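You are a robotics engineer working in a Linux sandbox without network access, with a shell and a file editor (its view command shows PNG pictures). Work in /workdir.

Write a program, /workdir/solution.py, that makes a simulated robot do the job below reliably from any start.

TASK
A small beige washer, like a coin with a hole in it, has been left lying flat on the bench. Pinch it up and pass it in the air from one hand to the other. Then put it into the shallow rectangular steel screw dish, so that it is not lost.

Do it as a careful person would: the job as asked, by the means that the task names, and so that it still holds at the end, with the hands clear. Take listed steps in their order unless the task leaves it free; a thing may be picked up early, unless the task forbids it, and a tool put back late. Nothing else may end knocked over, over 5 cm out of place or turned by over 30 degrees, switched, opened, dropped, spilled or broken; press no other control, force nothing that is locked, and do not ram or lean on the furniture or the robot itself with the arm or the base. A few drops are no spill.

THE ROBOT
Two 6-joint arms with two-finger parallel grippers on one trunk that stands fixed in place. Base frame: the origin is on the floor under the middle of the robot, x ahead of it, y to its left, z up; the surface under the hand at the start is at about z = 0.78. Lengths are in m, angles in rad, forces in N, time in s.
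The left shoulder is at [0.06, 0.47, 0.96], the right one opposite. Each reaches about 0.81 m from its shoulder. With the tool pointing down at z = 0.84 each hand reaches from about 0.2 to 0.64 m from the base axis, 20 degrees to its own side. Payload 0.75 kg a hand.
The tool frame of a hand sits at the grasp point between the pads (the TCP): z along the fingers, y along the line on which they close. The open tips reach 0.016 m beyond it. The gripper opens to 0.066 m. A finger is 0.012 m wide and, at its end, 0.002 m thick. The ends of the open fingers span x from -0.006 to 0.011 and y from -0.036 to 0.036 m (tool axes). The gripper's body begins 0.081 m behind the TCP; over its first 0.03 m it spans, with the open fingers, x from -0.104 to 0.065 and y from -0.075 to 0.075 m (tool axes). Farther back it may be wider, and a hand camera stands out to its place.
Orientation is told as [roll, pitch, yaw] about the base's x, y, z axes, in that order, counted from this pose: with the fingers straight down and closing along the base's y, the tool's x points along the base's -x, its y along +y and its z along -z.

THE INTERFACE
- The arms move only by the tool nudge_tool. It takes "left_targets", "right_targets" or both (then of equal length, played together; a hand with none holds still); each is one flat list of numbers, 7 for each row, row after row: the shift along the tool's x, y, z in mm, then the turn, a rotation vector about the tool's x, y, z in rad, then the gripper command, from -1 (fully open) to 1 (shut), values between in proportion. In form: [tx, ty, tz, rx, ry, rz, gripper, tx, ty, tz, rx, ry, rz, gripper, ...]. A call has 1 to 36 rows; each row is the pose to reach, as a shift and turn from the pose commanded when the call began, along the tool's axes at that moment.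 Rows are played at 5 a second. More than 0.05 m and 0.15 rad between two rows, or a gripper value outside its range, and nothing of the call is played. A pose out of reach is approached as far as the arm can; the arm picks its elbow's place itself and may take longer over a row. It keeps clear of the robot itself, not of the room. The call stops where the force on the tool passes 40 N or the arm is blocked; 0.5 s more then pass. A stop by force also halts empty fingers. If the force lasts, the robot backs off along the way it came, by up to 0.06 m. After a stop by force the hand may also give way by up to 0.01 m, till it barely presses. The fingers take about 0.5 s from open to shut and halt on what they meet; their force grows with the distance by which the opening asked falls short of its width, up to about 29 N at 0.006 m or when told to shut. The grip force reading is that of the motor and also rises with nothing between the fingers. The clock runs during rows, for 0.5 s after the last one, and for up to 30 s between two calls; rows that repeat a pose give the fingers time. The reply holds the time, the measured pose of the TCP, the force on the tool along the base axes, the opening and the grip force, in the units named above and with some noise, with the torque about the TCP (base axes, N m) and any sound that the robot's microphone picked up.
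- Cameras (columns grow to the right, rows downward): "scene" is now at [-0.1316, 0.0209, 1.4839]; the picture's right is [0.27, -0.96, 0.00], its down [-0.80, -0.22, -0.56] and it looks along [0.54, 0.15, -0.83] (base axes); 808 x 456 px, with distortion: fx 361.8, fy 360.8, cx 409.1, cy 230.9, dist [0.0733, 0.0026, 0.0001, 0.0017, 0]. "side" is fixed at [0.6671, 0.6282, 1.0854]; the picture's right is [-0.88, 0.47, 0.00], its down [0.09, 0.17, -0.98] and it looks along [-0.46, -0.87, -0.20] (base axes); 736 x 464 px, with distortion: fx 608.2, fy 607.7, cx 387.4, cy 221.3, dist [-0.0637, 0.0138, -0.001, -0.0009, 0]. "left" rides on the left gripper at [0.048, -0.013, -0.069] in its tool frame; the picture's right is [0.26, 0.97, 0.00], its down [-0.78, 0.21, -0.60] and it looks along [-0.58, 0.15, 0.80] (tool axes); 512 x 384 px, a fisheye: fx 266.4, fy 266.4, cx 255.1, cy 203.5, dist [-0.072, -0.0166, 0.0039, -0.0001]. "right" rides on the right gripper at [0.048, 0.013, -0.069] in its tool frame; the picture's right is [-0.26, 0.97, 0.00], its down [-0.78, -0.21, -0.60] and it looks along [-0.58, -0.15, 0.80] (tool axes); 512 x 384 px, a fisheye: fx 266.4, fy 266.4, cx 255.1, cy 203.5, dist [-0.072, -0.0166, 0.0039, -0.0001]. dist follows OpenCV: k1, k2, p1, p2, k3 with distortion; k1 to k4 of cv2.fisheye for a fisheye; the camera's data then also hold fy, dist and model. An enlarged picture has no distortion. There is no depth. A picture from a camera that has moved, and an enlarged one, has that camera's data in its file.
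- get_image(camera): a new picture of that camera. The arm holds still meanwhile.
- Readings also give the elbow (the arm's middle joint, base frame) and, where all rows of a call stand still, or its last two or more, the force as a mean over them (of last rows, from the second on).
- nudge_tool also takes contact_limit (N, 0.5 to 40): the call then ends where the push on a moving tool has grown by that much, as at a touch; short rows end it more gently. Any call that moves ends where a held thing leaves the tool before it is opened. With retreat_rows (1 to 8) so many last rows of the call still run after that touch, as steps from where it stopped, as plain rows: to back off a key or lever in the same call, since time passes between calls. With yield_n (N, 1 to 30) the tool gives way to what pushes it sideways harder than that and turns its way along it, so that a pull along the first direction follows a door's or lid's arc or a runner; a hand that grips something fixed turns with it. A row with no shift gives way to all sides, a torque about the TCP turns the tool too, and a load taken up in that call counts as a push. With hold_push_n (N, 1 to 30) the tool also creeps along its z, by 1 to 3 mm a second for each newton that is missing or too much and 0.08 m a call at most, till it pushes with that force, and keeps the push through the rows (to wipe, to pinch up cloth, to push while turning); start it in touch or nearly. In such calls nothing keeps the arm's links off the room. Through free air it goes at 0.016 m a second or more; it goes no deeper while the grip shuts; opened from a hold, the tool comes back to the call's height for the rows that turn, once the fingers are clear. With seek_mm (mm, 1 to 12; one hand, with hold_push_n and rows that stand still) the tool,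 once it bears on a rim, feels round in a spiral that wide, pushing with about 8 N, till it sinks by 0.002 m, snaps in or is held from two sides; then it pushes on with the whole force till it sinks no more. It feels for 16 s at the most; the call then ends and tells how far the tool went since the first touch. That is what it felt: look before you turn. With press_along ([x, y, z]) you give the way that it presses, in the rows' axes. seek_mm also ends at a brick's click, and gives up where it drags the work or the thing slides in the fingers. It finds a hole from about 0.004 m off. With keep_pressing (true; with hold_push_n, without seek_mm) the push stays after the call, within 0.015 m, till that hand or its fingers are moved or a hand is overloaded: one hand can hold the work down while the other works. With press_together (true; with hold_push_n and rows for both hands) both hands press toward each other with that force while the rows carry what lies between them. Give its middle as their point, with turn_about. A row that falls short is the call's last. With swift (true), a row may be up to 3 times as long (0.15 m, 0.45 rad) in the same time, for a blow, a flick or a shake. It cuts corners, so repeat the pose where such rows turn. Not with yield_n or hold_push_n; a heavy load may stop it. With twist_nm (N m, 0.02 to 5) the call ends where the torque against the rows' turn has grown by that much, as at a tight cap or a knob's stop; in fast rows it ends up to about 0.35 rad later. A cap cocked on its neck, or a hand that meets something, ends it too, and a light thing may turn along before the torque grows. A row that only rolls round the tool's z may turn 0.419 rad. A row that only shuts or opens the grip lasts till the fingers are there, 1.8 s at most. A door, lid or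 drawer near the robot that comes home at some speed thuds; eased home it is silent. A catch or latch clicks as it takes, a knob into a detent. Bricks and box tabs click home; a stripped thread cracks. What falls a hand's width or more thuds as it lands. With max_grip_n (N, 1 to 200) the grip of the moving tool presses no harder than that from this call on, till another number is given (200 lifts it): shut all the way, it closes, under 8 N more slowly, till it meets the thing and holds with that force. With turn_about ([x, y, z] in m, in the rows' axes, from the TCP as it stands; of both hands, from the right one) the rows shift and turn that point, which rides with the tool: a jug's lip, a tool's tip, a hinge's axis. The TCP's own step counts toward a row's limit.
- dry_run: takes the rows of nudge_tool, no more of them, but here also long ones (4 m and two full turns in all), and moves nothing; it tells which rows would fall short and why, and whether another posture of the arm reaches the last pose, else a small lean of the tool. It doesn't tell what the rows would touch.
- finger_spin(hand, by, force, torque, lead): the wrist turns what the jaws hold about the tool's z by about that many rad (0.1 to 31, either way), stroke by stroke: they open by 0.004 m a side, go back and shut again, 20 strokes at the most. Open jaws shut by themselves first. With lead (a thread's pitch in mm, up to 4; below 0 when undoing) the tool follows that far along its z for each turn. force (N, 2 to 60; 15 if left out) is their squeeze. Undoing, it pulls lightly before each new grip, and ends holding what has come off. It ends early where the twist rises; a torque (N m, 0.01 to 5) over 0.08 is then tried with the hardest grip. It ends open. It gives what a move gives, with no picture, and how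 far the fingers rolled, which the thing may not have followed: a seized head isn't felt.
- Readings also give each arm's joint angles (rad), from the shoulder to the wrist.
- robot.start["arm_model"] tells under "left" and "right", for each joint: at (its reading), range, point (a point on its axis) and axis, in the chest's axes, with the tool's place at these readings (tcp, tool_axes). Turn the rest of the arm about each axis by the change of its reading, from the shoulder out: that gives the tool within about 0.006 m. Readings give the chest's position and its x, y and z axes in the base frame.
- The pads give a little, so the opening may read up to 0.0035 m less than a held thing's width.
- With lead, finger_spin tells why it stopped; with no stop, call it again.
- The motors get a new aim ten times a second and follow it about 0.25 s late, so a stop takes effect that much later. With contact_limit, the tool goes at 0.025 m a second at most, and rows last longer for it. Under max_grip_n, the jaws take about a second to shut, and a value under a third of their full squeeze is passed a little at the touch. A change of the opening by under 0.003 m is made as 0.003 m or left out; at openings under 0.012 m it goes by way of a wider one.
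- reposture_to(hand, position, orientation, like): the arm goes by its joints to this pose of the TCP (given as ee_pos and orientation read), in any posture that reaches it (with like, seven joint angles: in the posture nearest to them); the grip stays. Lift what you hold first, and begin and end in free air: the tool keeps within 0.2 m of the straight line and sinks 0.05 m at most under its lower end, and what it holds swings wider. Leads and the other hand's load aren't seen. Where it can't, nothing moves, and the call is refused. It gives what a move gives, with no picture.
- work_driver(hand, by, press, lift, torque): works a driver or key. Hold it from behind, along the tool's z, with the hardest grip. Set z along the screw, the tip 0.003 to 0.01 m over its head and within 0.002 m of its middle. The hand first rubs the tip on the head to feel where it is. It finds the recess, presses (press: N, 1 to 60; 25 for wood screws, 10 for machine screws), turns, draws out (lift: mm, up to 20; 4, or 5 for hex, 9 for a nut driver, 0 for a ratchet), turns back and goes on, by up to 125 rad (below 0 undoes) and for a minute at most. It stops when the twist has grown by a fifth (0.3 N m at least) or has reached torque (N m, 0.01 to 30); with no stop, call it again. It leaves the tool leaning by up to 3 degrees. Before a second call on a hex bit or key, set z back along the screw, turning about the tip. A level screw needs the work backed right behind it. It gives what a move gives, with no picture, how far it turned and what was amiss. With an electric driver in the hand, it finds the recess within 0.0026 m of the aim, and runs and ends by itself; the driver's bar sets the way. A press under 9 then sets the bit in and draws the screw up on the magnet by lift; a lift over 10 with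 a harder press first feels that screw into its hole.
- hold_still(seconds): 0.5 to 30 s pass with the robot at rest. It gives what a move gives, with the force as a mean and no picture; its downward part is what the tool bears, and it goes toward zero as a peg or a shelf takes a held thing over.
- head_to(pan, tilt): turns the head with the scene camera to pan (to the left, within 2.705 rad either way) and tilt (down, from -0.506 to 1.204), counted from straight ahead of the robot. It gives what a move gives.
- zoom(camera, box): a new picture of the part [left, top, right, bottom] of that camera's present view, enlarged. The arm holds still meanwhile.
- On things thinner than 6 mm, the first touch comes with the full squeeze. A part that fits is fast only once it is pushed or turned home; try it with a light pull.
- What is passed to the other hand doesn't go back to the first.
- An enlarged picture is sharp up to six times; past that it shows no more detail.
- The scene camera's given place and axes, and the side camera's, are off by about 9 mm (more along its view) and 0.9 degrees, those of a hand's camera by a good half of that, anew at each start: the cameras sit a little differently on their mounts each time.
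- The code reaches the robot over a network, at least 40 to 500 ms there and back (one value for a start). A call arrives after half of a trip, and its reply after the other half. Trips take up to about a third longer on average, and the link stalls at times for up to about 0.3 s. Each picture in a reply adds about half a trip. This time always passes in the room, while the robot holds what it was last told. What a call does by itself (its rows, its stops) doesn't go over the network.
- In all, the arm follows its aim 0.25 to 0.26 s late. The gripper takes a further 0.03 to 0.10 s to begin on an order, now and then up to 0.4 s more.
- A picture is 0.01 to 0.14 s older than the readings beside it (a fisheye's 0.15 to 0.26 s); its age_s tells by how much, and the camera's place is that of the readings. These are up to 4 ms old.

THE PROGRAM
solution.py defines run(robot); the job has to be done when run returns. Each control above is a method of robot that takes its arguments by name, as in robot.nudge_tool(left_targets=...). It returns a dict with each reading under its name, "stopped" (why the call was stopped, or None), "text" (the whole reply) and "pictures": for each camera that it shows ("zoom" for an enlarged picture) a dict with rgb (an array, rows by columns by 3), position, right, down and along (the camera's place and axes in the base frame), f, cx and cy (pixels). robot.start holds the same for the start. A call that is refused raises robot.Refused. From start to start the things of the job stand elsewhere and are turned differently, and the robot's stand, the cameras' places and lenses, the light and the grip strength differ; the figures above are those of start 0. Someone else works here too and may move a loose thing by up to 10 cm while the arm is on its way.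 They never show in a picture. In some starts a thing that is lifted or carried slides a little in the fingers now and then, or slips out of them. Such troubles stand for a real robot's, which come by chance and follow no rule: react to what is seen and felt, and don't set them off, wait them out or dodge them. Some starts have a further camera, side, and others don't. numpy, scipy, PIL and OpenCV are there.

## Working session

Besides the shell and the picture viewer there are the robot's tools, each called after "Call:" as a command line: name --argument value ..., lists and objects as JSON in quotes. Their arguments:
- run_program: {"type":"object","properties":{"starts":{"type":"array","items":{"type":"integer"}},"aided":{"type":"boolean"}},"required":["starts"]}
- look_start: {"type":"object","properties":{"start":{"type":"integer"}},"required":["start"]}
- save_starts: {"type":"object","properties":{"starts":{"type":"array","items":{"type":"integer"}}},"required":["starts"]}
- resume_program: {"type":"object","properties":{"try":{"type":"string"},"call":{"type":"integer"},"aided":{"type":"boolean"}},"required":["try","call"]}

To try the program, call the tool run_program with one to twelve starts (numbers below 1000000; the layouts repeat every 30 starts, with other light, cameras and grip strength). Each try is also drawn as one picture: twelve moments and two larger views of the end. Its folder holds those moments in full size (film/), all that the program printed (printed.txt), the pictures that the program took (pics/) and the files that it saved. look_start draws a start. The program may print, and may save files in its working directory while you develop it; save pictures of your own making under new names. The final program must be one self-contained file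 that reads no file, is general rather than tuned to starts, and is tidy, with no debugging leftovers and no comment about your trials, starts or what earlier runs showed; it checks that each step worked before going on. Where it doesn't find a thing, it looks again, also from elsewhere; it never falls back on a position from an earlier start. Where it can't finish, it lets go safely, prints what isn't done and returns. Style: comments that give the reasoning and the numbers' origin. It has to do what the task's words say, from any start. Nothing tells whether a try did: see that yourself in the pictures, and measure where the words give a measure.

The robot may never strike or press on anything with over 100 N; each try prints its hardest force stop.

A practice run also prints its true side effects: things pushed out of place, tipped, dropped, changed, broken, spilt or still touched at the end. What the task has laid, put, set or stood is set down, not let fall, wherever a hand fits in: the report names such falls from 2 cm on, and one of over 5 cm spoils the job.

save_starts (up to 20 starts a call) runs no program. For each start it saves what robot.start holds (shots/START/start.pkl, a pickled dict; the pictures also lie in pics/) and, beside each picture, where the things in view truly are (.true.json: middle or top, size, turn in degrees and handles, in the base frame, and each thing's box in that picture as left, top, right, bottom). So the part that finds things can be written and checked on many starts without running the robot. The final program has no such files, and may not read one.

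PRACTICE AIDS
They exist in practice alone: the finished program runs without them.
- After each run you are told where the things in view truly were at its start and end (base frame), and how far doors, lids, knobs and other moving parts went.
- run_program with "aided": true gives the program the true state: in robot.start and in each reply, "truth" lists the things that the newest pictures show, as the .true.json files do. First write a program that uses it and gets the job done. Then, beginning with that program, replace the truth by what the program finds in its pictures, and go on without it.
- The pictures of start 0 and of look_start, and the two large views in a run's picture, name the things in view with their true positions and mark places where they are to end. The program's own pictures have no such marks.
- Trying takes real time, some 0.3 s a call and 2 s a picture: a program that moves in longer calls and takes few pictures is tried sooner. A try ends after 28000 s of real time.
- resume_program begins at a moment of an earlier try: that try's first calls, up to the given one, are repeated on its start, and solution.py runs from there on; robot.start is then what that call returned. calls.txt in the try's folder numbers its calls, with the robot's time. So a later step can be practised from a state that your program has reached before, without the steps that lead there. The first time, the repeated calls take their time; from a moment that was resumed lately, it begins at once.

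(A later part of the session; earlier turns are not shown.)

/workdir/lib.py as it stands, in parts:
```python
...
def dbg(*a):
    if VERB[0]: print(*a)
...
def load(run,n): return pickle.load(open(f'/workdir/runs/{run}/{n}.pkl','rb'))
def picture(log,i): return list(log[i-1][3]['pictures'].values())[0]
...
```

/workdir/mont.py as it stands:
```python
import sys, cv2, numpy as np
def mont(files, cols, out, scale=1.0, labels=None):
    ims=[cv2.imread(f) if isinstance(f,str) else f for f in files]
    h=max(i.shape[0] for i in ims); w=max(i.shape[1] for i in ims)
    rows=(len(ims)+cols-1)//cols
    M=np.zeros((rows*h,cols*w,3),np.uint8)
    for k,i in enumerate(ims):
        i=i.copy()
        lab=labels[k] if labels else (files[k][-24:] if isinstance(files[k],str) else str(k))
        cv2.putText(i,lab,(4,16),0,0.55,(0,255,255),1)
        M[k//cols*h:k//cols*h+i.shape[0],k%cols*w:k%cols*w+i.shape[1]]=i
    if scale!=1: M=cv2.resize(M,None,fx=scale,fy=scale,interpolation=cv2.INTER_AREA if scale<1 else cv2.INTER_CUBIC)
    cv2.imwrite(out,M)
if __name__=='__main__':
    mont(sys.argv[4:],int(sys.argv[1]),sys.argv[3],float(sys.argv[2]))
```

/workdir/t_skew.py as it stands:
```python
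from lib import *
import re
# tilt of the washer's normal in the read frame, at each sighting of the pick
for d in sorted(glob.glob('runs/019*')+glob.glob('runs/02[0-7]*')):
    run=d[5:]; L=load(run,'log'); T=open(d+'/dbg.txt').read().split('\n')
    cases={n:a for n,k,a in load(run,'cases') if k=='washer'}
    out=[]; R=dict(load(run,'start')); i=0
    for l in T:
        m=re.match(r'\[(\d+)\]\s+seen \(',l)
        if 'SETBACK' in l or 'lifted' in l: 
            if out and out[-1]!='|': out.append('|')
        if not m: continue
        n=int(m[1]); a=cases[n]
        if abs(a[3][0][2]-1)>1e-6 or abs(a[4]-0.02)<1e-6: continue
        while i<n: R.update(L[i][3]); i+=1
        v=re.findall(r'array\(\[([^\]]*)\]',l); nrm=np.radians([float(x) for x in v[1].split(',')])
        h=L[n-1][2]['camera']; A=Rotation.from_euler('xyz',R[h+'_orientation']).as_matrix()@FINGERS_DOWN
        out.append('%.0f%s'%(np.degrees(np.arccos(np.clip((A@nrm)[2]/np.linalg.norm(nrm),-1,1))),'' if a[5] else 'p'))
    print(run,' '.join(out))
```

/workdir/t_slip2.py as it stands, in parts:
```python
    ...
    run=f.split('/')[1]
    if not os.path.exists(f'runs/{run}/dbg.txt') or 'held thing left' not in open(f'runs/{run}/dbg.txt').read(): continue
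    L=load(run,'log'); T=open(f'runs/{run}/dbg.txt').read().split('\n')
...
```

Call:
run_program --starts '[0,21,22,24]'

```text
start 0: the program ran to its end; ended at 179 s after 101 calls; force stops 0; side effects: none; picture: runs/029_start0/film.png
truly, at the start (base frame, m): washer middle [0.36, 0.011, 0.781], turned 112.0 degrees; screw dish top [0.49, 0.0, 0.783], turned -90.0 degrees; fan rotor middle [0.397, -0.26, 0.885], turned to -0.0 degrees (shut 0.0, open 360.0); scorched fuse middle [0.321, -0.13, 0.783], turned -60.0 degrees; battery middle [0.3, -0.062, 0.787], turned 5.0 degrees; fume fan switch middle [0.359, -0.215, 0.802], turned to -12.0 degrees (shut -12.0, open 12.0); fume fan middle [0.4, -0.26, 0.867], turned -90.0 degrees; battery middle [0.3, 0.012, 0.787], turned -10.0 degrees; black test lead middle [0.349, 0.189, 0.789]; screw dish middle [0.49, 0.0, 0.787], turned -90.0 degrees; red test lead middle [0.317, 0.319, 0.793]; bench power supply switch middle [0.564, -0.224, 0.814], turned to -12.0 degrees (shut -12.0, open 12.0); black meter plug middle [0.338, 0.358, 0.812], turned -84.0 degrees; red meter plug middle [0.351, 0.359, 0.812], turned -84.0 degrees; fume fan plug middle [0.44, -0.403, 0.88], turned 180.0 degrees; voltage dial middle [0.556, -0.278, 0.813], turned to 0.0 degrees (shut 0.0, open 270.0)
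truly, at the end (base frame, m): washer middle [0.49, 0.014, 0.785], turned 99.0 degrees; screw dish top [0.489, 0.001, 0.783], turned -90.0 degrees; fan rotor middle [0.397, -0.26, 0.885], turned to -0.0 degrees (shut 0.0, open 360.0); fume fan plug middle [0.44, -0.403, 0.88], turned 180.0 degrees; fume fan middle [0.4, -0.26, 0.867], turned -90.0 degrees; black meter plug middle [0.338, 0.358, 0.812], turned -84.0 degrees; red meter plug middle [0.351, 0.359, 0.812], turned -84.0 degrees; red test lead middle [0.317, 0.319, 0.793]; fume fan switch middle [0.359, -0.215, 0.802], turned to -12.0 degrees (shut -12.0, open 12.0); multimeter dial middle [0.381, 0.388, 0.81], turned to 0.0 degrees (shut 0.0, open 324.0); red test probe middle [0.391, 0.435, 0.81], turned -91.0 degrees; multimeter middle [0.386, 0.389, 0.794], turned -84.0 degrees; black test lead middle [0.352, 0.184, 0.789]; fume fan cord middle [0.429, -0.37, 0.802]; scorched fuse middle [0.321, -0.13, 0.783], turned -60.0 degrees; fork terminal middle [0.46, 0.292, 0.785], turned -90.0 degrees
truly, parts that move: fan rotor turns from 0 (shut) to 360 (open) degrees: -0 at the start, -0 to -0 on the way, -0 at the end; fume fan switch turns from -12 (shut) to 12 (open) degrees: -12 at the start, -12 to -12 on the way, -12 at the end; bench power supply switch turns from -12 (shut) to 12 (open) degrees: -12 at the start, -12 to -12 on the way, -12 at the end; voltage dial turns from 0 (shut) to 270 (open) degrees: 0 at the start, 0 to 0 on the way, 0 at the end; multimeter dial turns from 0 (shut) to 324 (open) degrees: 0 at the start, 0 to 0 on the way, 0 at the end; soldering station switch turns from -12 (shut) to 12 (open) degrees: -12 at the start, -12 to -12 on the way, -12 at the end
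Setback: laid on the lead.
Done: the washer was passed from hand to hand and lies in the dish.

start 21: the program ran to its end; ended at 253 s after 131 calls; force stops 0; side effects: none; picture: runs/029_start21/film.png
truly, at the start (base frame, m): washer middle [0.382, 0.078, 0.781], turned 97.0 degrees; screw dish top [0.49, 0.0, 0.783], turned -90.0 degrees; fan rotor middle [0.397, -0.26, 0.885], turned to -0.0 degrees (shut 0.0, open 360.0); scorched fuse middle [0.321, -0.13, 0.783], turned -60.0 degrees; battery middle [0.3, -0.062, 0.787], turned 5.0 degrees; fume fan switch middle [0.359, -0.215, 0.802], turned to -12.0 degrees (shut -12.0, open 12.0); fume fan middle [0.4, -0.26, 0.867], turned -90.0 degrees; battery middle [0.3, 0.012, 0.787], turned -10.0 degrees; screw dish middle [0.49, 0.0, 0.787], turned -90.0 degrees; black meter plug middle [0.338, 0.358, 0.812], turned -84.0 degrees; red meter plug middle [0.351, 0.359, 0.812], turned -84.0 degrees; black test lead middle [0.349, 0.189, 0.789]; bench power supply switch middle [0.564, -0.224, 0.814], turned to -12.0 degrees (shut -12.0, open 12.0); red test lead middle [0.317, 0.319, 0.793]; multimeter dial middle [0.381, 0.388, 0.81], turned to 0.0 degrees (shut 0.0, open 324.0); voltage dial middle [0.556, -0.278, 0.813], turned to 0.0 degrees (shut 0.0, open 270.0)
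truly, at the end (base frame, m): washer middle [0.487, 0.007, 0.785], turned 2.0 degrees; screw dish top [0.489, 0.0, 0.783], turned -90.0 degrees; fan rotor middle [0.397, -0.26, 0.885], turned to -0.0 degrees (shut 0.0, open 360.0); black meter plug middle [0.338, 0.358, 0.812], turned -84.0 degrees; red meter plug middle [0.351, 0.359, 0.812], turned -84.0 degrees; fume fan middle [0.4, -0.26, 0.867], turned -90.0 degrees; fume fan plug middle [0.44, -0.403, 0.88], turned 180.0 degrees; red test lead middle [0.317, 0.319, 0.793]; multimeter dial middle [0.381, 0.388, 0.81], turned to 0.0 degrees (shut 0.0, open 324.0); fume fan switch middle [0.359, -0.215, 0.802], turned to -12.0 degrees (shut -12.0, open 12.0); red test probe middle [0.391, 0.435, 0.81], turned -91.0 degrees; black test lead middle [0.349, 0.189, 0.789]; multimeter middle [0.386, 0.389, 0.794], turned -84.0 degrees; fume fan cord middle [0.429, -0.37, 0.802]; scorched fuse middle [0.321, -0.13, 0.783], turned -60.0 degrees; fork terminal middle [0.46, 0.292, 0.785], turned -90.0 degrees
truly, parts that move: fan rotor turns from 0 (shut) to 360 (open) degrees: -0 at the start, -0 to -0 on the way, -0 at the end; fume fan switch turns from -12 (shut) to 12 (open) degrees: -12 at the start, -12 to -12 on the way, -12 at the end; bench power supply switch turns from -12 (shut) to 12 (open) degrees: -12 at the start, -12 to -12 on the way, -12 at the end; multimeter dial turns from 0 (shut) to 324 (open) degrees: 0 at the start, 0 to 0 on the way, 0 at the end; voltage dial turns from 0 (shut) to 270 (open) degrees: 0 at the start, 0 to 0 on the way, 0 at the end; soldering station switch turns from -12 (shut) to 12 (open) degrees: -12 at the start, -12 to -12 on the way, -12 at the end
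Setback: laid on the lead.
Done: the washer was passed from hand to hand and lies in the dish.

start 22: the program ran to its end; ended at 217 s after 120 calls; force stops 0; side effects: none; picture: runs/029_start22/film.png
truly, at the start (base frame, m): washer middle [0.37, 0.05, 0.781], turned -24.0 degrees; screw dish top [0.49, 0.0, 0.783], turned -90.0 degrees; fan rotor middle [0.397, -0.26, 0.885], turned to -0.0 degrees (shut 0.0, open 360.0); battery middle [0.3, -0.062, 0.787], turned 5.0 degrees; scorched fuse middle [0.321, -0.13, 0.783], turned -60.0 degrees; fume fan switch middle [0.359, -0.215, 0.802], turned to -12.0 degrees (shut -12.0, open 12.0); fume fan middle [0.4, -0.26, 0.867], turned -90.0 degrees; battery middle [0.3, 0.012, 0.787], turned -10.0 degrees; black test lead middle [0.349, 0.189, 0.789]; screw dish middle [0.49, 0.0, 0.787], turned -90.0 degrees; red test lead middle [0.317, 0.319, 0.793]; black meter plug middle [0.338, 0.358, 0.812], turned -84.0 degrees; red meter plug middle [0.351, 0.359, 0.812], turned -84.0 degrees; bench power supply switch middle [0.564, -0.224, 0.814], turned to -12.0 degrees (shut -12.0, open 12.0); fume fan plug middle [0.44, -0.403, 0.88], turned -180.0 degrees; voltage dial middle [0.556, -0.278, 0.813], turned to 0.0 degrees (shut 0.0, open 270.0)
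truly, at the end (base frame, m): washer middle [0.496, 0.012, 0.785], turned 121.0 degrees; screw dish top [0.49, 0.0, 0.783], turned -90.0 degrees; fan rotor middle [0.397, -0.26, 0.885], turned to -0.0 degrees (shut 0.0, open 360.0); black meter plug middle [0.338, 0.358, 0.812], turned -84.0 degrees; fume fan plug middle [0.44, -0.403, 0.88], turned -180.0 degrees; red meter plug middle [0.351, 0.359, 0.812], turned -84.0 degrees; fume fan middle [0.4, -0.26, 0.867], turned -90.0 degrees; red test lead middle [0.317, 0.319, 0.793]; multimeter dial middle [0.381, 0.388, 0.81], turned to 0.0 degrees (shut 0.0, open 324.0); fume fan switch middle [0.359, -0.215, 0.802], turned to -12.0 degrees (shut -12.0, open 12.0); black test lead middle [0.349, 0.189, 0.789]; red test probe middle [0.391, 0.436, 0.81], turned -91.0 degrees; multimeter middle [0.386, 0.389, 0.794], turned -84.0 degrees; fume fan cord middle [0.429, -0.37, 0.802]; scorched fuse middle [0.321, -0.13, 0.783], turned -60.0 degrees; fork terminal middle [0.46, 0.292, 0.785], turned -90.0 degrees
truly, parts that move: fan rotor turns from 0 (shut) to 360 (open) degrees: -0 at the start, -0 to -0 on the way, -0 at the end; fume fan switch turns from -12 (shut) to 12 (open) degrees: -12 at the start, -12 to -12 on the way, -12 at the end; bench power supply switch turns from -12 (shut) to 12 (open) degrees: -12 at the start, -12 to -12 on the way, -12 at the end; voltage dial turns from 0 (shut) to 270 (open) degrees: 0 at the start, 0 to 0 on the way, 0 at the end; multimeter dial turns from 0 (shut) to 324 (open) degrees: 0 at the start, 0 to 0 on the way, 0 at the end; soldering station switch turns from -12 (shut) to 12 (open) degrees: -12 at the start, -12 to -12 on the way, -12 at the end
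Setback: the washer is no longer where it was.
Setback: laid on the lead.
Done: the washer was passed from hand to hand and lies in the dish.

start 24: the program ran to its end; ended at 287 s after 136 calls; force stops 0; side effects: floor washer went back to the first hand; picture: runs/029_start24/film.png
truly, at the start (base frame, m): washer middle [0.383, 0.023, 0.781], turned 86.0 degrees; screw dish top [0.49, 0.0, 0.783], turned -90.0 degrees; fan rotor middle [0.397, -0.26, 0.885], turned to -0.0 degrees (shut 0.0, open 360.0); scorched fuse middle [0.321, -0.13, 0.783], turned -60.0 degrees; fume fan switch middle [0.359, -0.215, 0.802], turned to -12.0 degrees (shut -12.0, open 12.0); fume fan middle [0.4, -0.26, 0.867], turned -90.0 degrees; battery middle [0.3, -0.062, 0.787], turned 5.0 degrees; black test lead middle [0.349, 0.189, 0.789]; battery middle [0.3, 0.012, 0.787], turned -10.0 degrees; screw dish middle [0.49, 0.0, 0.787], turned -90.0 degrees; red test lead middle [0.317, 0.319, 0.793]; black meter plug middle [0.338, 0.358, 0.812], turned -84.0 degrees; bench power supply switch middle [0.564, -0.224, 0.814], turned to -12.0 degrees (shut -12.0, open 12.0); red meter plug middle [0.351, 0.359, 0.812], turned -84.0 degrees; fume fan plug middle [0.44, -0.403, 0.88], turned -180.0 degrees; black test probe middle [0.511, 0.26, 0.785], turned -148.0 degrees
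truly, at the end (base frame, m): washer middle [0.499, 0.003, 0.785], turned 124.0 degrees; screw dish top [0.491, 0.0, 0.783], turned -90.0 degrees; fan rotor middle [0.397, -0.26, 0.885], turned to -0.0 degrees (shut 0.0, open 360.0); black meter plug middle [0.338, 0.358, 0.812], turned -84.0 degrees; red meter plug middle [0.351, 0.359, 0.812], turned -84.0 degrees; fume fan middle [0.4, -0.26, 0.867], turned -90.0 degrees; fume fan plug middle [0.44, -0.403, 0.88], turned -180.0 degrees; red test lead middle [0.317, 0.319, 0.793]; multimeter dial middle [0.381, 0.388, 0.81], turned to 0.0 degrees (shut 0.0, open 324.0); fume fan switch middle [0.359, -0.215, 0.802], turned to -12.0 degrees (shut -12.0, open 12.0); black test lead middle [0.349, 0.189, 0.789]; red test probe middle [0.391, 0.436, 0.81], turned -91.0 degrees; multimeter middle [0.386, 0.389, 0.794], turned -84.0 degrees; fume fan cord middle [0.429, -0.37, 0.802]; scorched fuse middle [0.321, -0.13, 0.783], turned -60.0 degrees; fork terminal middle [0.46, 0.292, 0.785], turned -90.0 degrees
truly, parts that move: fan rotor turns from 0 (shut) to 360 (open) degrees: -0 at the start, -0 to -0 on the way, -0 at the end; fume fan switch turns from -12 (shut) to 12 (open) degrees: -12 at the start, -12 to -12 on the way, -12 at the end; bench power supply switch turns from -12 (shut) to 12 (open) degrees: -12 at the start, -12 to -12 on the way, -12 at the end; voltage dial turns from 0 (shut) to 270 (open) degrees: 0 at the start, 0 to 0 on the way, 0 at the end; multimeter dial turns from 0 (shut) to 324 (open) degrees: 0 at the start, 0 to 0 on the way, 0 at the end; soldering station switch turns from -12 (shut) to 12 (open) degrees: -12 at the start, -12 to -12 on the way, -12 at the end
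Setback: the washer is no longer where it was.
Setback: laid on the lead.
Done: the washer was passed from hand to hand and lies in the dish.
```

```bash
cd /workdir; for s in 0 21 22 24; do echo == $s; grep "plans\|lifted\|taken\|SETBACK\|way_down\|landed" runs/029_start$s/dbg.txt | sed 's/array//g; s/  */ /g; s/\(\.[0-9][0-9][0-9]\)[0-9]*/\1/g' | cut -c1-110; done; sed -i "s/glob.glob('runs\/019\*')+glob.glob('runs\/02\[0-7\]\*')/glob.glob('runs\/'+sys.argv[1]+'*')/" t_skew.py; python3 t_skew.py 029
python3 - <<'E'
from lib import *
ims=[];lab=[]
for s in (0,21,22,24):
    run=f'029_start{s}'; L=load(run,'log'); T=[l for l in open(f'runs/{run}/dbg.txt') if 'landed' in l]
    n=int(T[-1][1:T[-1].index(']')])
    ims.append(cv2.resize(np.ascontiguousarray(picture(L,n)['rgb'][...,::-1]),(300,300),interpolation=cv2.INTER_AREA)); lab.append(f'{s} {n}')
mont(ims,4,'v/a.png',1,lab)
E
```

```text
== 0
[5] plans [(0.294, 'left', ([330., -10.])), (0.342, 'right', ([ 45., -10.]))]
[26] landed miss [-0.41 -0.39 0.58] roll -1.174 z 0.781 lean -10
[31] lifted 0.016
[35] SETBACK laid on the lead
[40] plans [(0.961, 'left', ([30., -5.])), (5.301, 'right', ([ 30., -30.]))]
[49] landed miss [0.73 1.25 2.9 ] roll 0.342 z 0.783 lean -5
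[54] lifted 0.016
[55] way_down left 7 [0.96 0.9 0.8 0. 1.44 1.92] [0.38 0. 0.84] 8.538e-07
[77] taken 0.016 0.016
[81] way_down right 7 [0.79 0.48 1.63 0.96 0.63 2.45] [0.38 0. 0.89] 44.76
== 21
[5] plans [(0.399, 'left', ([300., 0.])), (5.533, 'right', ([105., -35.]))]
[26] landed miss [ 0.13 -0.64 0.97] roll -0.343 z 0.780 lean 0
[31] lifted 0.016
[32] way_down left 7 [0.95 0.93 0.74 0. 1.47 1.72] [0.39 0. 0.84] 0
[52] taken 0.016 0.016
[56] way_down right 7 [0.83 0.55 1.39 0.48 0.84 2.91] [0.39 0. 0.89] 30.64
[62] SETBACK laid on the lead
[67] plans [(0.172, 'left', ([225., 0.])), (5.500, 'right', ([ 45., -30.]))]
[80] landed miss [ 0.58 -2.12 3.34] roll -0.286 z 0.782 lean 0
[85] lifted 0.016
[86] way_down left 7 [0.95 0.93 0.74 0. 1.47 1.66] [0.39 0. 0.84] 0
[108] taken 0.016 0.016
[112] way_down right 7 [0.83 0.55 1.39 0.48 0.85 2.94] [0.39 0. 0.89] 30.5
== 22
[5] plans [(0.154, 'left', ([0., 0.])), (1.264, 'right', ([ 60., -20.]))]
[23] SETBACK the washer is no longer where it was
[28] plans [(0.407, 'left', ([300., -10.])), (0.255, 'right', ([105., -10.]))]
[39] landed miss [0.96 1.91 0.72] roll 0.504 z 0.779 lean -10
[44] lifted 0.016
[48] SETBACK laid on the lead
[53] plans [(6.694, 'left', ([300., 5.])), (16.617, 'right', ([105., -35.]))]
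[64] landed miss [-2.77 -0.1 0.87] roll 0.356 z 0.781 lean 5
[69] landed miss [-2.17 -0.26 0.89] roll 0.426 z 0.781 lean 5
[74] lifted 0.016
[75] way_down left 7 [0.94 0.95 0.7 0. 1.49 1.6 ] [0.4 0. 0.84] 8.538e-07
[95] taken 0.016 0.016
[99] way_down right 7 [0.76 0.52 1.56 0.9 0.69 2.53] [0.4 0. 0.89] 43.8
== 24
[5] plans [(-0.011, 'left', ([300., -10.])), (0.735, 'right', ([ 60., -10.]))]
[23] SETBACK the washer is no longer where it was
[28] plans [(0.613, 'left', ([300., -15.])), (0.377, 'right', ([15., 0.]))]
[37] landed miss [ 0.2 -1.14 1.46] roll -0.266 z 0.780 lean 0
[42] lifted 0.016
[43] way_down right 7 [0.84 0.61 1.45 0.52 0.76 2.85] [0.38 0. 0.84] 29.78
[61] taken 0.016 0.016
[65] way_down left 7 [0.96 0.89 0.67 0. 1.58 1.7 ] [0.38 0. 0.89] 0
[70] SETBACK laid on the lead
[75] plans [(1.791, 'left', ([300., 0.])), (9.606, 'right', ([105., -30.]))]
[86] landed miss [-0.42 0.24 0.96] roll 1.303 z 0.780 lean 0
[91] lifted 0.016
[92] way_down left 7 [0.96 0.91 0.79 0. 1.45 1.71] [0.38 0. 0.85] 1.479e-06
[112] taken 0.016 0.016
[116] way_down right 7 [0.84 0.56 1.38 0.46 0.89 2.92] [0.38 0. 0.89] 29.25
029_start0 2 1 1 1 | 12 |
029_start21 0 1 1 1 | 19p |
029_start22 3 4 | 1 1 1 1 | 2 4 4 4 3 4 |
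029_start24 3 3 | 1 1 1 1 | 3p 3p 3p 2p |
```

View /workdir/v/a.png

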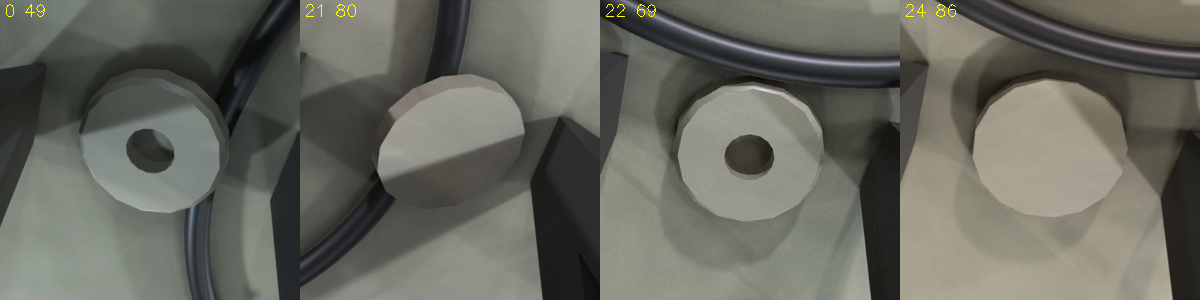

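```bash
cd /workdir && cp -r src src_v7 && cat build.sh && wc -l src/* && cat src/10_base.py src/20_tips.py
```

```text
#!/bin/bash
# build.sh [final]
cd /workdir
if [ "$1" = final ]; then cat src/[0-9]*.py | grep -v '#dbg$' > solution.py; else cat src/[0-9]*.py dev.py > solution.py; fi
python3 -c "import ast;ast.parse(open('solution.py').read())" && wc -l solution.py
  182 src/10_base.py
   74 src/20_tips.py
  197 src/30_washer.py
  117 src/40_dish.py
  274 src/50_hand.py
  185 src/60_plan.py
  481 src/70_job.py
 1510 total
from contextlib import suppress
from itertools import chain, product

import cv2
import numpy as np
from scipy import ndimage
from scipy.optimize import least_squares
from scipy.signal import fftconvolve
from scipy.spatial.distance import cdist
from scipy.spatial.transform import Rotation

DEBUG = {}  #dbg
MM = 1e-3
UP = np.array([0.0, 0.0, 1.0])
SIDE = {"left": 1.0, "right": -1.0}

# ---- The robot (task sheet; finger outline measured in enlarged pictures) ----
BENCH_Z = 0.78
FULL_OPENING = 66 * MM
FINGERS_DOWN = np.diag([-1.0, 1.0, -1.0])   # the tool's axes at roll = pitch = yaw = 0
TIP = np.array([2.5, 0.0, 16.0]) * MM       # midway between the fingers' ends, tool axes
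TIP_HALF_WIDTH = 5.0 * MM                   # a finger ends in a flat edge 10 mm long ...
TIP_THICKNESS = 1.6 * MM                    # ... and this thick

# ---- The things (measured in enlarged pictures) ----
WASHER_RADIUS = 9.0 * MM
WASHER_THICKNESS = 3.0 * MM
HOLE_RADIUS = 2.88 * MM
# The edges round its rim, each as mean radius and depth behind the face that is looked at.
# One face is chamfered and shows the hole; the other looks like a plain disc.
HOLED_FACE = np.array([[8.23, 0.0], [8.885, 0.65]]) * MM
PLAIN_FACE = np.array([[8.885, 0.0], [8.885, 2.35]]) * MM
DISH_SIZE = np.array([100.0, 70.0]) * MM    # over the rim
DISH_CORNER = 11 * MM
DISH_HEIGHT = 14 * MM
DISH_FLOOR = 3 * MM                         # of the floor above the bench

# The part of the bench that either hand can reach.
SEARCH_MIDDLE = np.array([0.45, 0.0, BENCH_Z])
SEARCH_HALF_SIZE = np.array([0.24, 0.34])

FIRST_LOOK = 110 * MM       # clear of things even if the head's estimate is 35 mm out
STAND_OFF = 70 * MM         # the same for the hands, each of which may be 25 mm out
PICKING_OPENING = 31 * MM   # 6.5 mm to spare on either side
TAKING_OPENING = 40 * MM    # passes outside the giving fingers, wherever they are
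TAKING_DEPTH = 7.5 * MM     # of the washer's near face behind the taking fingertips


class Setback(Exception):
    """A step didn't work; the text tells why."""


# --------------------------------------------------------------------------
# Geometry and cameras
# --------------------------------------------------------------------------

def unit(v):
    v = np.asarray(v, float)
    return v / np.linalg.norm(v, axis=-1, keepdims=True)


def turn(rotvec):
    return cv2.Rodrigues(np.asarray(rotvec, float))[0]


def rotvec_of(R):
    return Rotation.from_matrix(R).as_rotvec()


def turn_between(a, b):
    """The smallest rotation that takes direction a to direction b."""
    axis = np.cross(a, b)
    sine = np.linalg.norm(axis)
    return turn(axis / max(sine, 1e-12) * np.arctan2(sine, a @ b))


def frame(z, x):
    """Axes (as columns) with this z, and with x as near to the given one as can be."""
    z = unit(z)
    x = unit(x - z * (z @ x))
    return np.column_stack([x, np.cross(z, x), z])


def heading(angle):
    angle = np.asarray(angle, float)
    return np.stack([np.cos(angle), np.sin(angle), np.zeros_like(angle)], -1)


class View:
    """A picture with its camera, placed in whichever frame the caller works in."""

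    def __init__(self, picture, position=None, axes=None):
        self.picture = picture
        self.rgb = np.asarray(picture["rgb"], np.float32)
        self.size = np.array(self.rgb.shape[1::-1])
        self.focal = np.array([picture["f"], picture.get("fy", picture["f"])])
        self.centre = np.array([picture["cx"], picture["cy"]])
        if position is None:
            position = picture["position"]
            axes = frame(picture["along"], np.asarray(picture["right"], float))
        self.position, self.axes = np.asarray(position, float), axes

    def placed(self, position, axes):
        return View(self.picture, position, axes)

    def project(self, points):
        """Pixels of points, with OpenCV's lens models where the picture has distortion."""
        seen = (points - self.position) @ self.axes
        xy = seen[..., :2] / np.maximum(seen[..., 2:], 1e-4)
        k = self.picture.get("dist")
        if k is not None:
            r2 = np.sum(xy ** 2, -1, keepdims=True) + 1e-12
            if self.picture.get("model") == "fisheye":
                angle = np.arctan(np.sqrt(r2))
                xy = xy * angle / np.sqrt(r2) * np.polyval([*k[::-1], 1.0], angle ** 2)
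            else:   # the tangential terms are under half a pixel
                xy = xy * np.polyval([k[4], k[1], k[0], 1.0], r2)
        return xy * self.focal + self.centre

    def shows(self, pixels, margin=1):
        return np.all((pixels >= margin) & (pixels < self.size - 1 - margin), -1)

    def smoothed(self, sigma):
        return cv2.GaussianBlur(self.rgb, (0, 0), sigma)


def sample(image, pixels):
    """The image's values at pixels of any shape."""
    at = [pixels[..., 1], pixels[..., 0]]
    if image.ndim == 2:
        return ndimage.map_coordinates(image, at, order=1, mode="nearest")
    return np.stack([sample(image[..., c], pixels) for c in range(image.shape[2])], -1)


class Plan:
    """A view redrawn square-on to a plane, so that things there have their true size and shape."""

    def __init__(self, view, middle, axes, half_size, pitch):
        self.axes, self.pitch = axes, pitch
        half = np.round(np.broadcast_to(half_size, 2) / pitch).astype(int)
        self.origin = middle - axes[:, :2] @ half * pitch
        columns, rows = np.meshgrid(np.arange(2 * half[0] + 1), np.arange(2 * half[1] + 1))
        pixels = view.project(self.point(np.stack([columns, rows], -1))).astype(np.float32)
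        self.valid = view.shows(pixels)
        # Smooth as much as the redrawing shrinks, so that grain averages out.
        shrink = pitch * view.focal[0] / np.linalg.norm(middle - view.position)
        self.rgb = cv2.remap(view.smoothed(max(0.4, 0.4 * shrink)), pixels, None,
                             cv2.INTER_LINEAR, borderMode=cv2.BORDER_REPLICATE)
        self.grey = self.rgb.mean(-1)

    def point(self, cells):
        return self.origin + np.asarray(cells) * self.pitch @ self.axes[:, :2].T

    def cell(self, points):
        return (points - self.origin) @ self.axes[:, :2] / self.pitch


def against_bench(rgb, valid=True):
    """Brightness, lack of green, and blue over red, as logarithms of their ratios to the bench's.

    The bench is olive and fills most of a view. Shadows and the camera's colour cast
    hardly change the last two.
    """
    log = np.log(rgb + 10)
    channels = log.mean(-1), log @ np.float32([0.5, -1, 0.5]), log[..., 2] - log[..., 0]
    lit = valid & (channels[0] >= np.median(channels[0][valid]))
    return [channel - np.median(channel[lit]) for channel in channels]


def peaks(score, spacing, count):
    """Cells (column, row) of the highest local maxima, best first."""
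    rows, columns = np.nonzero((score == ndimage.maximum_filter(score, spacing)) & (score > 0))
    best = np.argsort(-score[rows, columns])[:count]
    return np.column_stack([columns[best], rows[best]])


def peak_position(values, index):
    """Where each row's peak at index lies between the samples, by a parabola."""
    index = np.clip(index, 1, values.shape[1] - 2)
    before, at, after = (values[np.arange(len(index)), index + i] for i in (-1, 0, 1))
    return index + np.clip(0.5 * (before - after) / np.minimum(before - 2 * at + after, -1e-9), -1, 1)


# --------------------------------------------------------------------------
# Seeing the fingertips
# --------------------------------------------------------------------------

def camera_mount(hand):
    """Place and axes of a hand's camera in its tool frame, as the task sheet gives them."""
    s = SIDE[hand]
    return (np.array([48.0, -13.0 * s, -69.5]) * MM,
            frame([-0.577, 0.153 * s, 0.802], np.array([0.256 * s, 0.967, 0.0])))


def fingertip_outline(opening):
    """Points on the last 12 mm of the fingers' outline as their camera sees it, with tangents."""
    points, tangents = [], []
    for s in (1, -1):
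        far = TIP + [-TIP_HALF_WIDTH, s * opening / 2, 0]
        near = TIP + [TIP_HALF_WIDTH, s * opening / 2, 0]
        outer = near + [0, s * TIP_THICKNESS, 0]
        corners = [far + 12 * MM * np.array([-0.334, s * 0.09, -1]), far, near, outer,
                   outer + 12 * MM * np.array([0.192, s * 0.45, -1])]
        for a, b, count in zip(corners, corners[1:], (12, 10, 2, 12)):
            for t in np.arange(1, count + 1) / (count + 1):
                points.append(a + (b - a) * t)
                tangents.append(s * unit(b - a))
    return np.array(points), np.array(tangents)


def outline_in(view, points, tangents):
    """An outline's pixels, and there its outward normals."""
    pixels = view.project(points)
    along = unit(view.project(points + 0.1 * MM * tangents) - pixels)
    return pixels, np.stack([along[..., 1], -along[..., 0]], -1)


def locate_camera(view, opening):
    """The camera's true place and axes in the tool frame, from the dark fingertips in its picture.

    view stands at the nominal mount. Returns None unless both fingers' outlines fit.
    """
    points, tangents = fingertip_outline(opening)
    grey = view.smoothed(0.8).mean(-1)
    # Coarse: the mount is off by up to 15 mm across the view and 30 mm along it. Both fingers
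    # have to stand out, and one bright edge mustn't outweigh the rest, hence log and clip.
    log = np.log(grey + 10)
    across = np.arange(-15.4, 15.5, 0.7) * MM
    best, shift = -1.0, None
    for depth in np.arange(-30, 30.1, 1.5) * MM:
        shifts = np.stack(np.meshgrid(across, across, [depth]), -1).reshape(-1, 3) @ view.axes.T
        pixels, normals = outline_in(view, points[::2] - shifts[:, None], tangents[::2])
        step = np.clip(sample(log, pixels + 4 * normals) - sample(log, pixels - 4 * normals), -0.5, 0.5)
        score = step.reshape(len(shifts), 2, -1).mean(2).min(1)
        if score.max() > best:
            best, shift = score.max(), shifts[score.argmax()]

    def moved(x):
        return view.placed(view.position + x[:3] * MM, turn(x[3:] * MM) @ view.axes)

    x = np.r_[shift / MM, 0, 0, 0]
    for reach in (8, 4, 3):
        pixels, normals = outline_in(moved(x), points, tangents)
        offsets = np.arange(-reach, reach + 0.1, 0.25)
        rise = np.gradient(sample(grey, pixels[:, None] + normals[:, None] * offsets[:, None]), axis=1)
        edges = pixels + normals * offsets[rise.argmax(1)][:, None]
        usable = view.shows(edges, reach) & (rise.max(1) > 0.5)

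        def misfit(x):
            return np.sum((moved(x).project(points) - edges) * normals, 1) * usable

        # The mount's axes are off by about 9 mrad; edges are good to half a pixel.
        x = least_squares(lambda x: np.r_[misfit(x) / 0.5, x[3:] / 9], x, loss="soft_l1").x
    fitting = (usable & (np.abs(misfit(x)) < 1.2)).reshape(2, -1).mean(1)
    return (moved(x).position, moved(x).axes) if fitting.min() > 0.6 else None
```

```bash
cd /workdir && cat src/30_washer.py
```

```text
# --------------------------------------------------------------------------
# Seeing the washer
# --------------------------------------------------------------------------

def axes_about(normal):
    return frame(normal, np.eye(3)[np.argmin(np.abs(normal))])


def edge_directions(image, valid, sigma, grain):
    """Edges as complex numbers at twice their angle, of length 1 where they exceed `grain` medians.

    Their strength is left out, as the washer is hardly brighter than the bench and shadows cross it.
    """
    down, right = np.gradient(cv2.GaussianBlur(image, (0, 0), sigma))
    slope = right + 1j * down
    return slope ** 2 / (np.abs(slope) ** 2 + (grain * np.median(np.abs(slope[valid])) + 1e-3) ** 2) * valid


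def ring_kernel(radius):
    """Weights along a circle (radius in cells) that add up to 1, and each one's angle."""
    offsets = np.arange(-int(radius) - 3, int(radius) + 4)
    spokes = offsets + 1j * offsets[:, None]
    ring = np.exp(-(np.abs(spokes) - radius) ** 2)
    return ring / ring.sum(), np.angle(spokes)


def roundness(edges, radius):
    """For each cell, the share of a circle round it that edges run along."""
    ring, angle = ring_kernel(radius)
    return fftconvolve(edges, ring * np.exp(-2j * angle), "same").real


def washer_candidates(view):
    """Places on the bench that look like the washer: score, middle of the underside, hole showing.

    The score is about 1 for the plain face and 1.6 for the holed one.
    """
    plan = Plan(view, SEARCH_MIDDLE + WASHER_THICKNESS * UP, np.eye(3), SEARCH_HALF_SIZE, 0.8 * MM)
    brightness, tint, _ = against_bench(plan.rgb, plan.valid)
    bright_edges, tint_edges = edge_directions(brightness, plan.valid, 0.7, 4), edge_directions(tint, plan.valid, 1.5, 2)
    rim = 8.6 * MM / plan.pitch   # between the chamfer's two edges
    hole = roundness(bright_edges, HOLE_RADIUS / plan.pitch)
    score = roundness(bright_edges, rim) + roundness(tint_edges, rim) + 0.5 * np.maximum(hole, 0)
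    # Its face has to be beige (a tint of 0.02) all round, which rules out knobs, plugs and loops of lead.
    beige = np.exp(-((tint - 0.02) / 0.06) ** 2 - (brightness / 1.2) ** 2) * plan.valid
    score *= fftconvolve(beige, ring_kernel(0.65 * rim)[0], "same")
    return [(score[row, column], plan.point([column, row]) - WASHER_THICKNESS * UP, hole[row, column] > 0.4)
            for column, row in peaks(score, int(2 * rim), 4)]


def circle_guesses(view, centre, normal, radii, doubt):
    """Places within about `doubt` of the centre where edges run along circles of these radii, best first."""
    plan = Plan(view, centre, axes_about(normal), WASHER_RADIUS + 2 * MM + 1.3 * doubt, 0.3 * MM)
    edges = edge_directions(plan.grey, plan.valid, 0.7, 4)
    most = doubt / np.linalg.norm(centre - view.position)
    scales = np.linspace(1 - most, 1 + most, 2 * int(most / 0.025) + 3)
    scores = np.array([sum(roundness(edges, scale * radius / plan.pitch) for radius in radii) for scale in scales])
    dbg('   guess', scores.max() / len(radii))  #dbg
    return [view.position + (plan.point([column, row]) - view.position) / scales[scores[:, row, column].argmax()]
            for column, row in peaks(scores.max(0), int(WASHER_RADIUS / plan.pitch), 2)]


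def spoke_edges(view, image, centre, normal, holed):
    """Rays through the edges that 72 spokes from the centre cross: the hole's, and the rim's."""
    radii = np.arange(1.5, 11.0, 0.04) * MM
    spokes = heading(np.arange(72) * np.pi / 36) @ axes_about(normal).T
    profiles = sample(image, view.project(centre + spokes[:, None] * radii[:, None]))
    change = np.linalg.norm(np.gradient(profiles, axis=1), axis=2)
    grain = np.median(change[:, (radii > 4.5 * MM) & (radii < 6.8 * MM)])
    sharp = ndimage.white_tophat(change, size=(1, 17))   # most shadows have soft edges
    edge = (change == ndimage.maximum_filter1d(change, 7, axis=1)) & (sharp > 3.5 * grain)
    edge[:, [0, -1]] = False
    in_hole = change * (radii < 4.5 * MM)
    hole = edge & (in_hole > 0.4 * in_hole.max(1, keepdims=True)) & holed
    # The face is even, so its rim is the first edge on the way out (a chamfer has two);
    # what lies beyond may be anything, such as the wires of the fan's grille.
    rim = edge & (radii > 6.8 * MM)
    rim &= np.cumsum(rim, 1) <= 1 + holed
    rays = []
    for chosen in (hole, rim):
        spoke, index = np.nonzero(chosen)
        radius = np.interp(peak_position(change[spoke], index), np.arange(len(radii)), radii)
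        rays.append(centre + spokes[spoke] * radius[:, None] - view.position)
    return rays


def fit_washer(view, centre, normal, holed, slack):
    """Fits the washer's face to edges within `slack` mm of a guess: how many fit, its centre and its normal.

    The ring's size tells its distance to about 0.5 mm, and its ellipse the normal to a degree.
    """
    circles = HOLED_FACE if holed else PLAIN_FACE
    distance = np.linalg.norm(centre - view.position)
    image = view.smoothed(max(0.7, 0.08 * MM * view.focal[0] / distance))
    across = axes_about(normal)[:, :2]

    def pose(x):
        return centre + x[:3] * MM, unit(normal + across @ x[3:])

    def off_circle(x, rays, radius, depth):
        c, n = pose(x)
        c = c - view.position - depth * n
        reach = np.linalg.norm(rays * (c @ n / (rays @ n))[:, None] - c, axis=1)
        # Reckoned at the guess's distance, or a nearer ring would always fit better.
        return (reach - radius) * distance / np.linalg.norm(c)

    def misfits(x):
        face, behind = (off_circle(x, rim, *circle) for circle in circles)
        shows = (face > 0) & (np.abs(behind) < face)   # the edge behind only shows outside the face
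        return off_circle(x, hole, HOLE_RADIUS, 0.0), np.where(shows, behind, face)

    # Each stage: how far off (mm) edges of the hole and of the rim still count, and how far the
    # normal may stray. The hole's strong edge comes first; it tells the chamfer's two apart.
    if holed:
        stages = [(0.3 * slack, 100, 0.012), (0.05, 100, 0.012)]
    else:
        stages = [(100, slack, 0.02), (100, 0.4, 0.03), (100, 0.15, 0.04)]
    stages += [(0.05, 0.15, 0.06), (0.05, 0.08, 0.06)]
    x = np.zeros(5)
    for hole_slack, rim_slack, lean in stages:
        hole, rim = spoke_edges(view, image, *pose(x), holed)
        # Pads that sink into the rim, and their shadows, leave edges inside the true one.
        rim = rim[misfits(x)[1] > -1.2 * rim_slack * MM - 0.05 * MM]

        def residuals(x):
            on_hole, on_rim = misfits(x)
            return np.r_[on_hole / (hole_slack * MM), on_rim / (rim_slack * MM), x[:3] / 5, x[3:] / lean]

        x = least_squares(residuals, x, loss="cauchy", x_scale="jac").x
    on_hole, on_rim = (np.sum(np.abs(misfit) < 0.12 * MM) for misfit in misfits(x))
    dbg('   fit', on_hole, on_rim, x)  #dbg
    DEBUG.setdefault('fits', {})[tuple(pose(x)[0])] = dict(pose=pose(x), rays=(hole[:len(hole) * holed], rim), mis=misfits(x), n=(on_hole, on_rim))  #dbg
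    DEBUG.update(DEBUG['fits'][tuple(pose(x)[0])])  #dbg
    return on_rim * (on_hole >= 30 * holed), *pose(x)


def find_washer(view, centre, normals, doubt, holed):
    """Centre and normal of the washer's face, if it's within about `doubt` of where it's expected; else None.

    Of the 72 spokes, 36 to 70 fit on the washer, as fingers hide some, and under 25 on other things.
    """
    radii = [HOLED_FACE[0, 0], HOLE_RADIUS] if holed else [PLAIN_FACE[0, 0]]
    most, best = 33, None
    for normal in normals:
        for guess, slack in product(circle_guesses(view, centre, normal, radii, doubt), (1.0, 2.0)):
            count, *fit = fit_washer(view, guess, normal, holed, slack)
            if count > most and np.linalg.norm(fit[0] - centre) < 2 * doubt + 3 * MM:
                most, best = count, fit
        if most >= 48:
            break
    if best: DEBUG.update(DEBUG['fits'][tuple(best[0])])  #dbg
    DEBUG['fits'] = {}  #dbg
    return best


def newcomers(before, now):
    """Places where a head view shows detail that an earlier one doesn't: strength in grains, and place.

    That finds the washer in any attitude. One on its rim gives 9 and more, all else under 6.
    """
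    plans = [Plan(view, SEARCH_MIDDLE + WASHER_RADIUS * UP, np.eye(3), SEARCH_HALF_SIZE, MM) for view in (before, now)]
    # The arms' shadows shift a little too, but are soft.
    old, new = (cv2.GaussianBlur(plan.grey, (0, 0), 1) - cv2.GaussianBlur(plan.grey, (0, 0), 3) for plan in plans)
    plan = plans[1]
    lit = cv2.medianBlur(np.uint8(plan.grey), 31) > 0.5 * np.median(plan.grey)   # glints on the fan come and go
    gain = np.minimum(np.abs(new - old), np.abs(new)) ** 2 * (np.abs(new) > np.abs(old)) * (plan.valid & lit)
    gain = cv2.GaussianBlur(gain, (0, 0), 4)
    return [(np.sqrt(gain[row, column] / np.median(gain)), plan.point([column, row]) - WASHER_RADIUS * UP)
            for column, row in peaks(gain, 60, 3)]


def find_standing(view, middle, doubt):
    """Middle and axis of the washer, if it stands on its rim within about `doubt` of there; else None.

    Its faces may be hidden or lit by the bench, so it is told by the tinted band that is its rim's top.
    """
    arc = WASHER_RADIUS * heading(np.linspace(-1.3, 1.3, 12))
    corners = np.r_[arc + WASHER_THICKNESS / 2 * UP, arc[::-1] - WASHER_THICKNESS / 2 * UP]
    for half_size in (WASHER_RADIUS + 6 * MM + doubt, 25 * MM):   # the second time with the true line of sight
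        plan, sight = Plan(view, middle, np.eye(3), half_size, 0.5 * MM), middle - view.position
        brightness, tint, blue = against_bench(cv2.GaussianBlur(plan.rgb, (0, 0), 0.8), plan.valid)
        # Its tint is 0.015 to 0.03. Leads are darker, and steel is bluer.
        beige = np.interp(tint, [0.005, 0.015, 0.03, 0.04], [0, 1, 1, 0]) * (brightness > -0.4) * (blue < 0.07)
        best = (-1,)
        for axis in heading(np.arange(24) * np.pi / 24):
            points = corners @ frame(axis, -sight).T
            outline = (points - points[:, 2:] * sight / sight[2])[:, :2] / plan.pitch
            band = cv2.fillPoly(np.zeros((81, 81)), [np.int32(outline + 40.5)], 1)[::-1, ::-1]
            around = cv2.dilate(band, np.ones((9, 9))) - band
            score = fftconvolve(beige * plan.valid, band / band.sum() - around / around.sum(), "same")
            if score.max() > best[0]:
                best = score.max(), plan.point(peaks(score, 9, 1)[0]), axis
        middle = best[1]
    dbg('   standing', best[0], middle * 1e3, best[2])  #dbg
    DEBUG['standing'] = middle, np.arctan2(best[2][1], best[2][0]), best[0]  #dbg
    return best[1:] if best[0] > 0.33 else None   # it gives over 0.45, the bare bench under 0.25
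```

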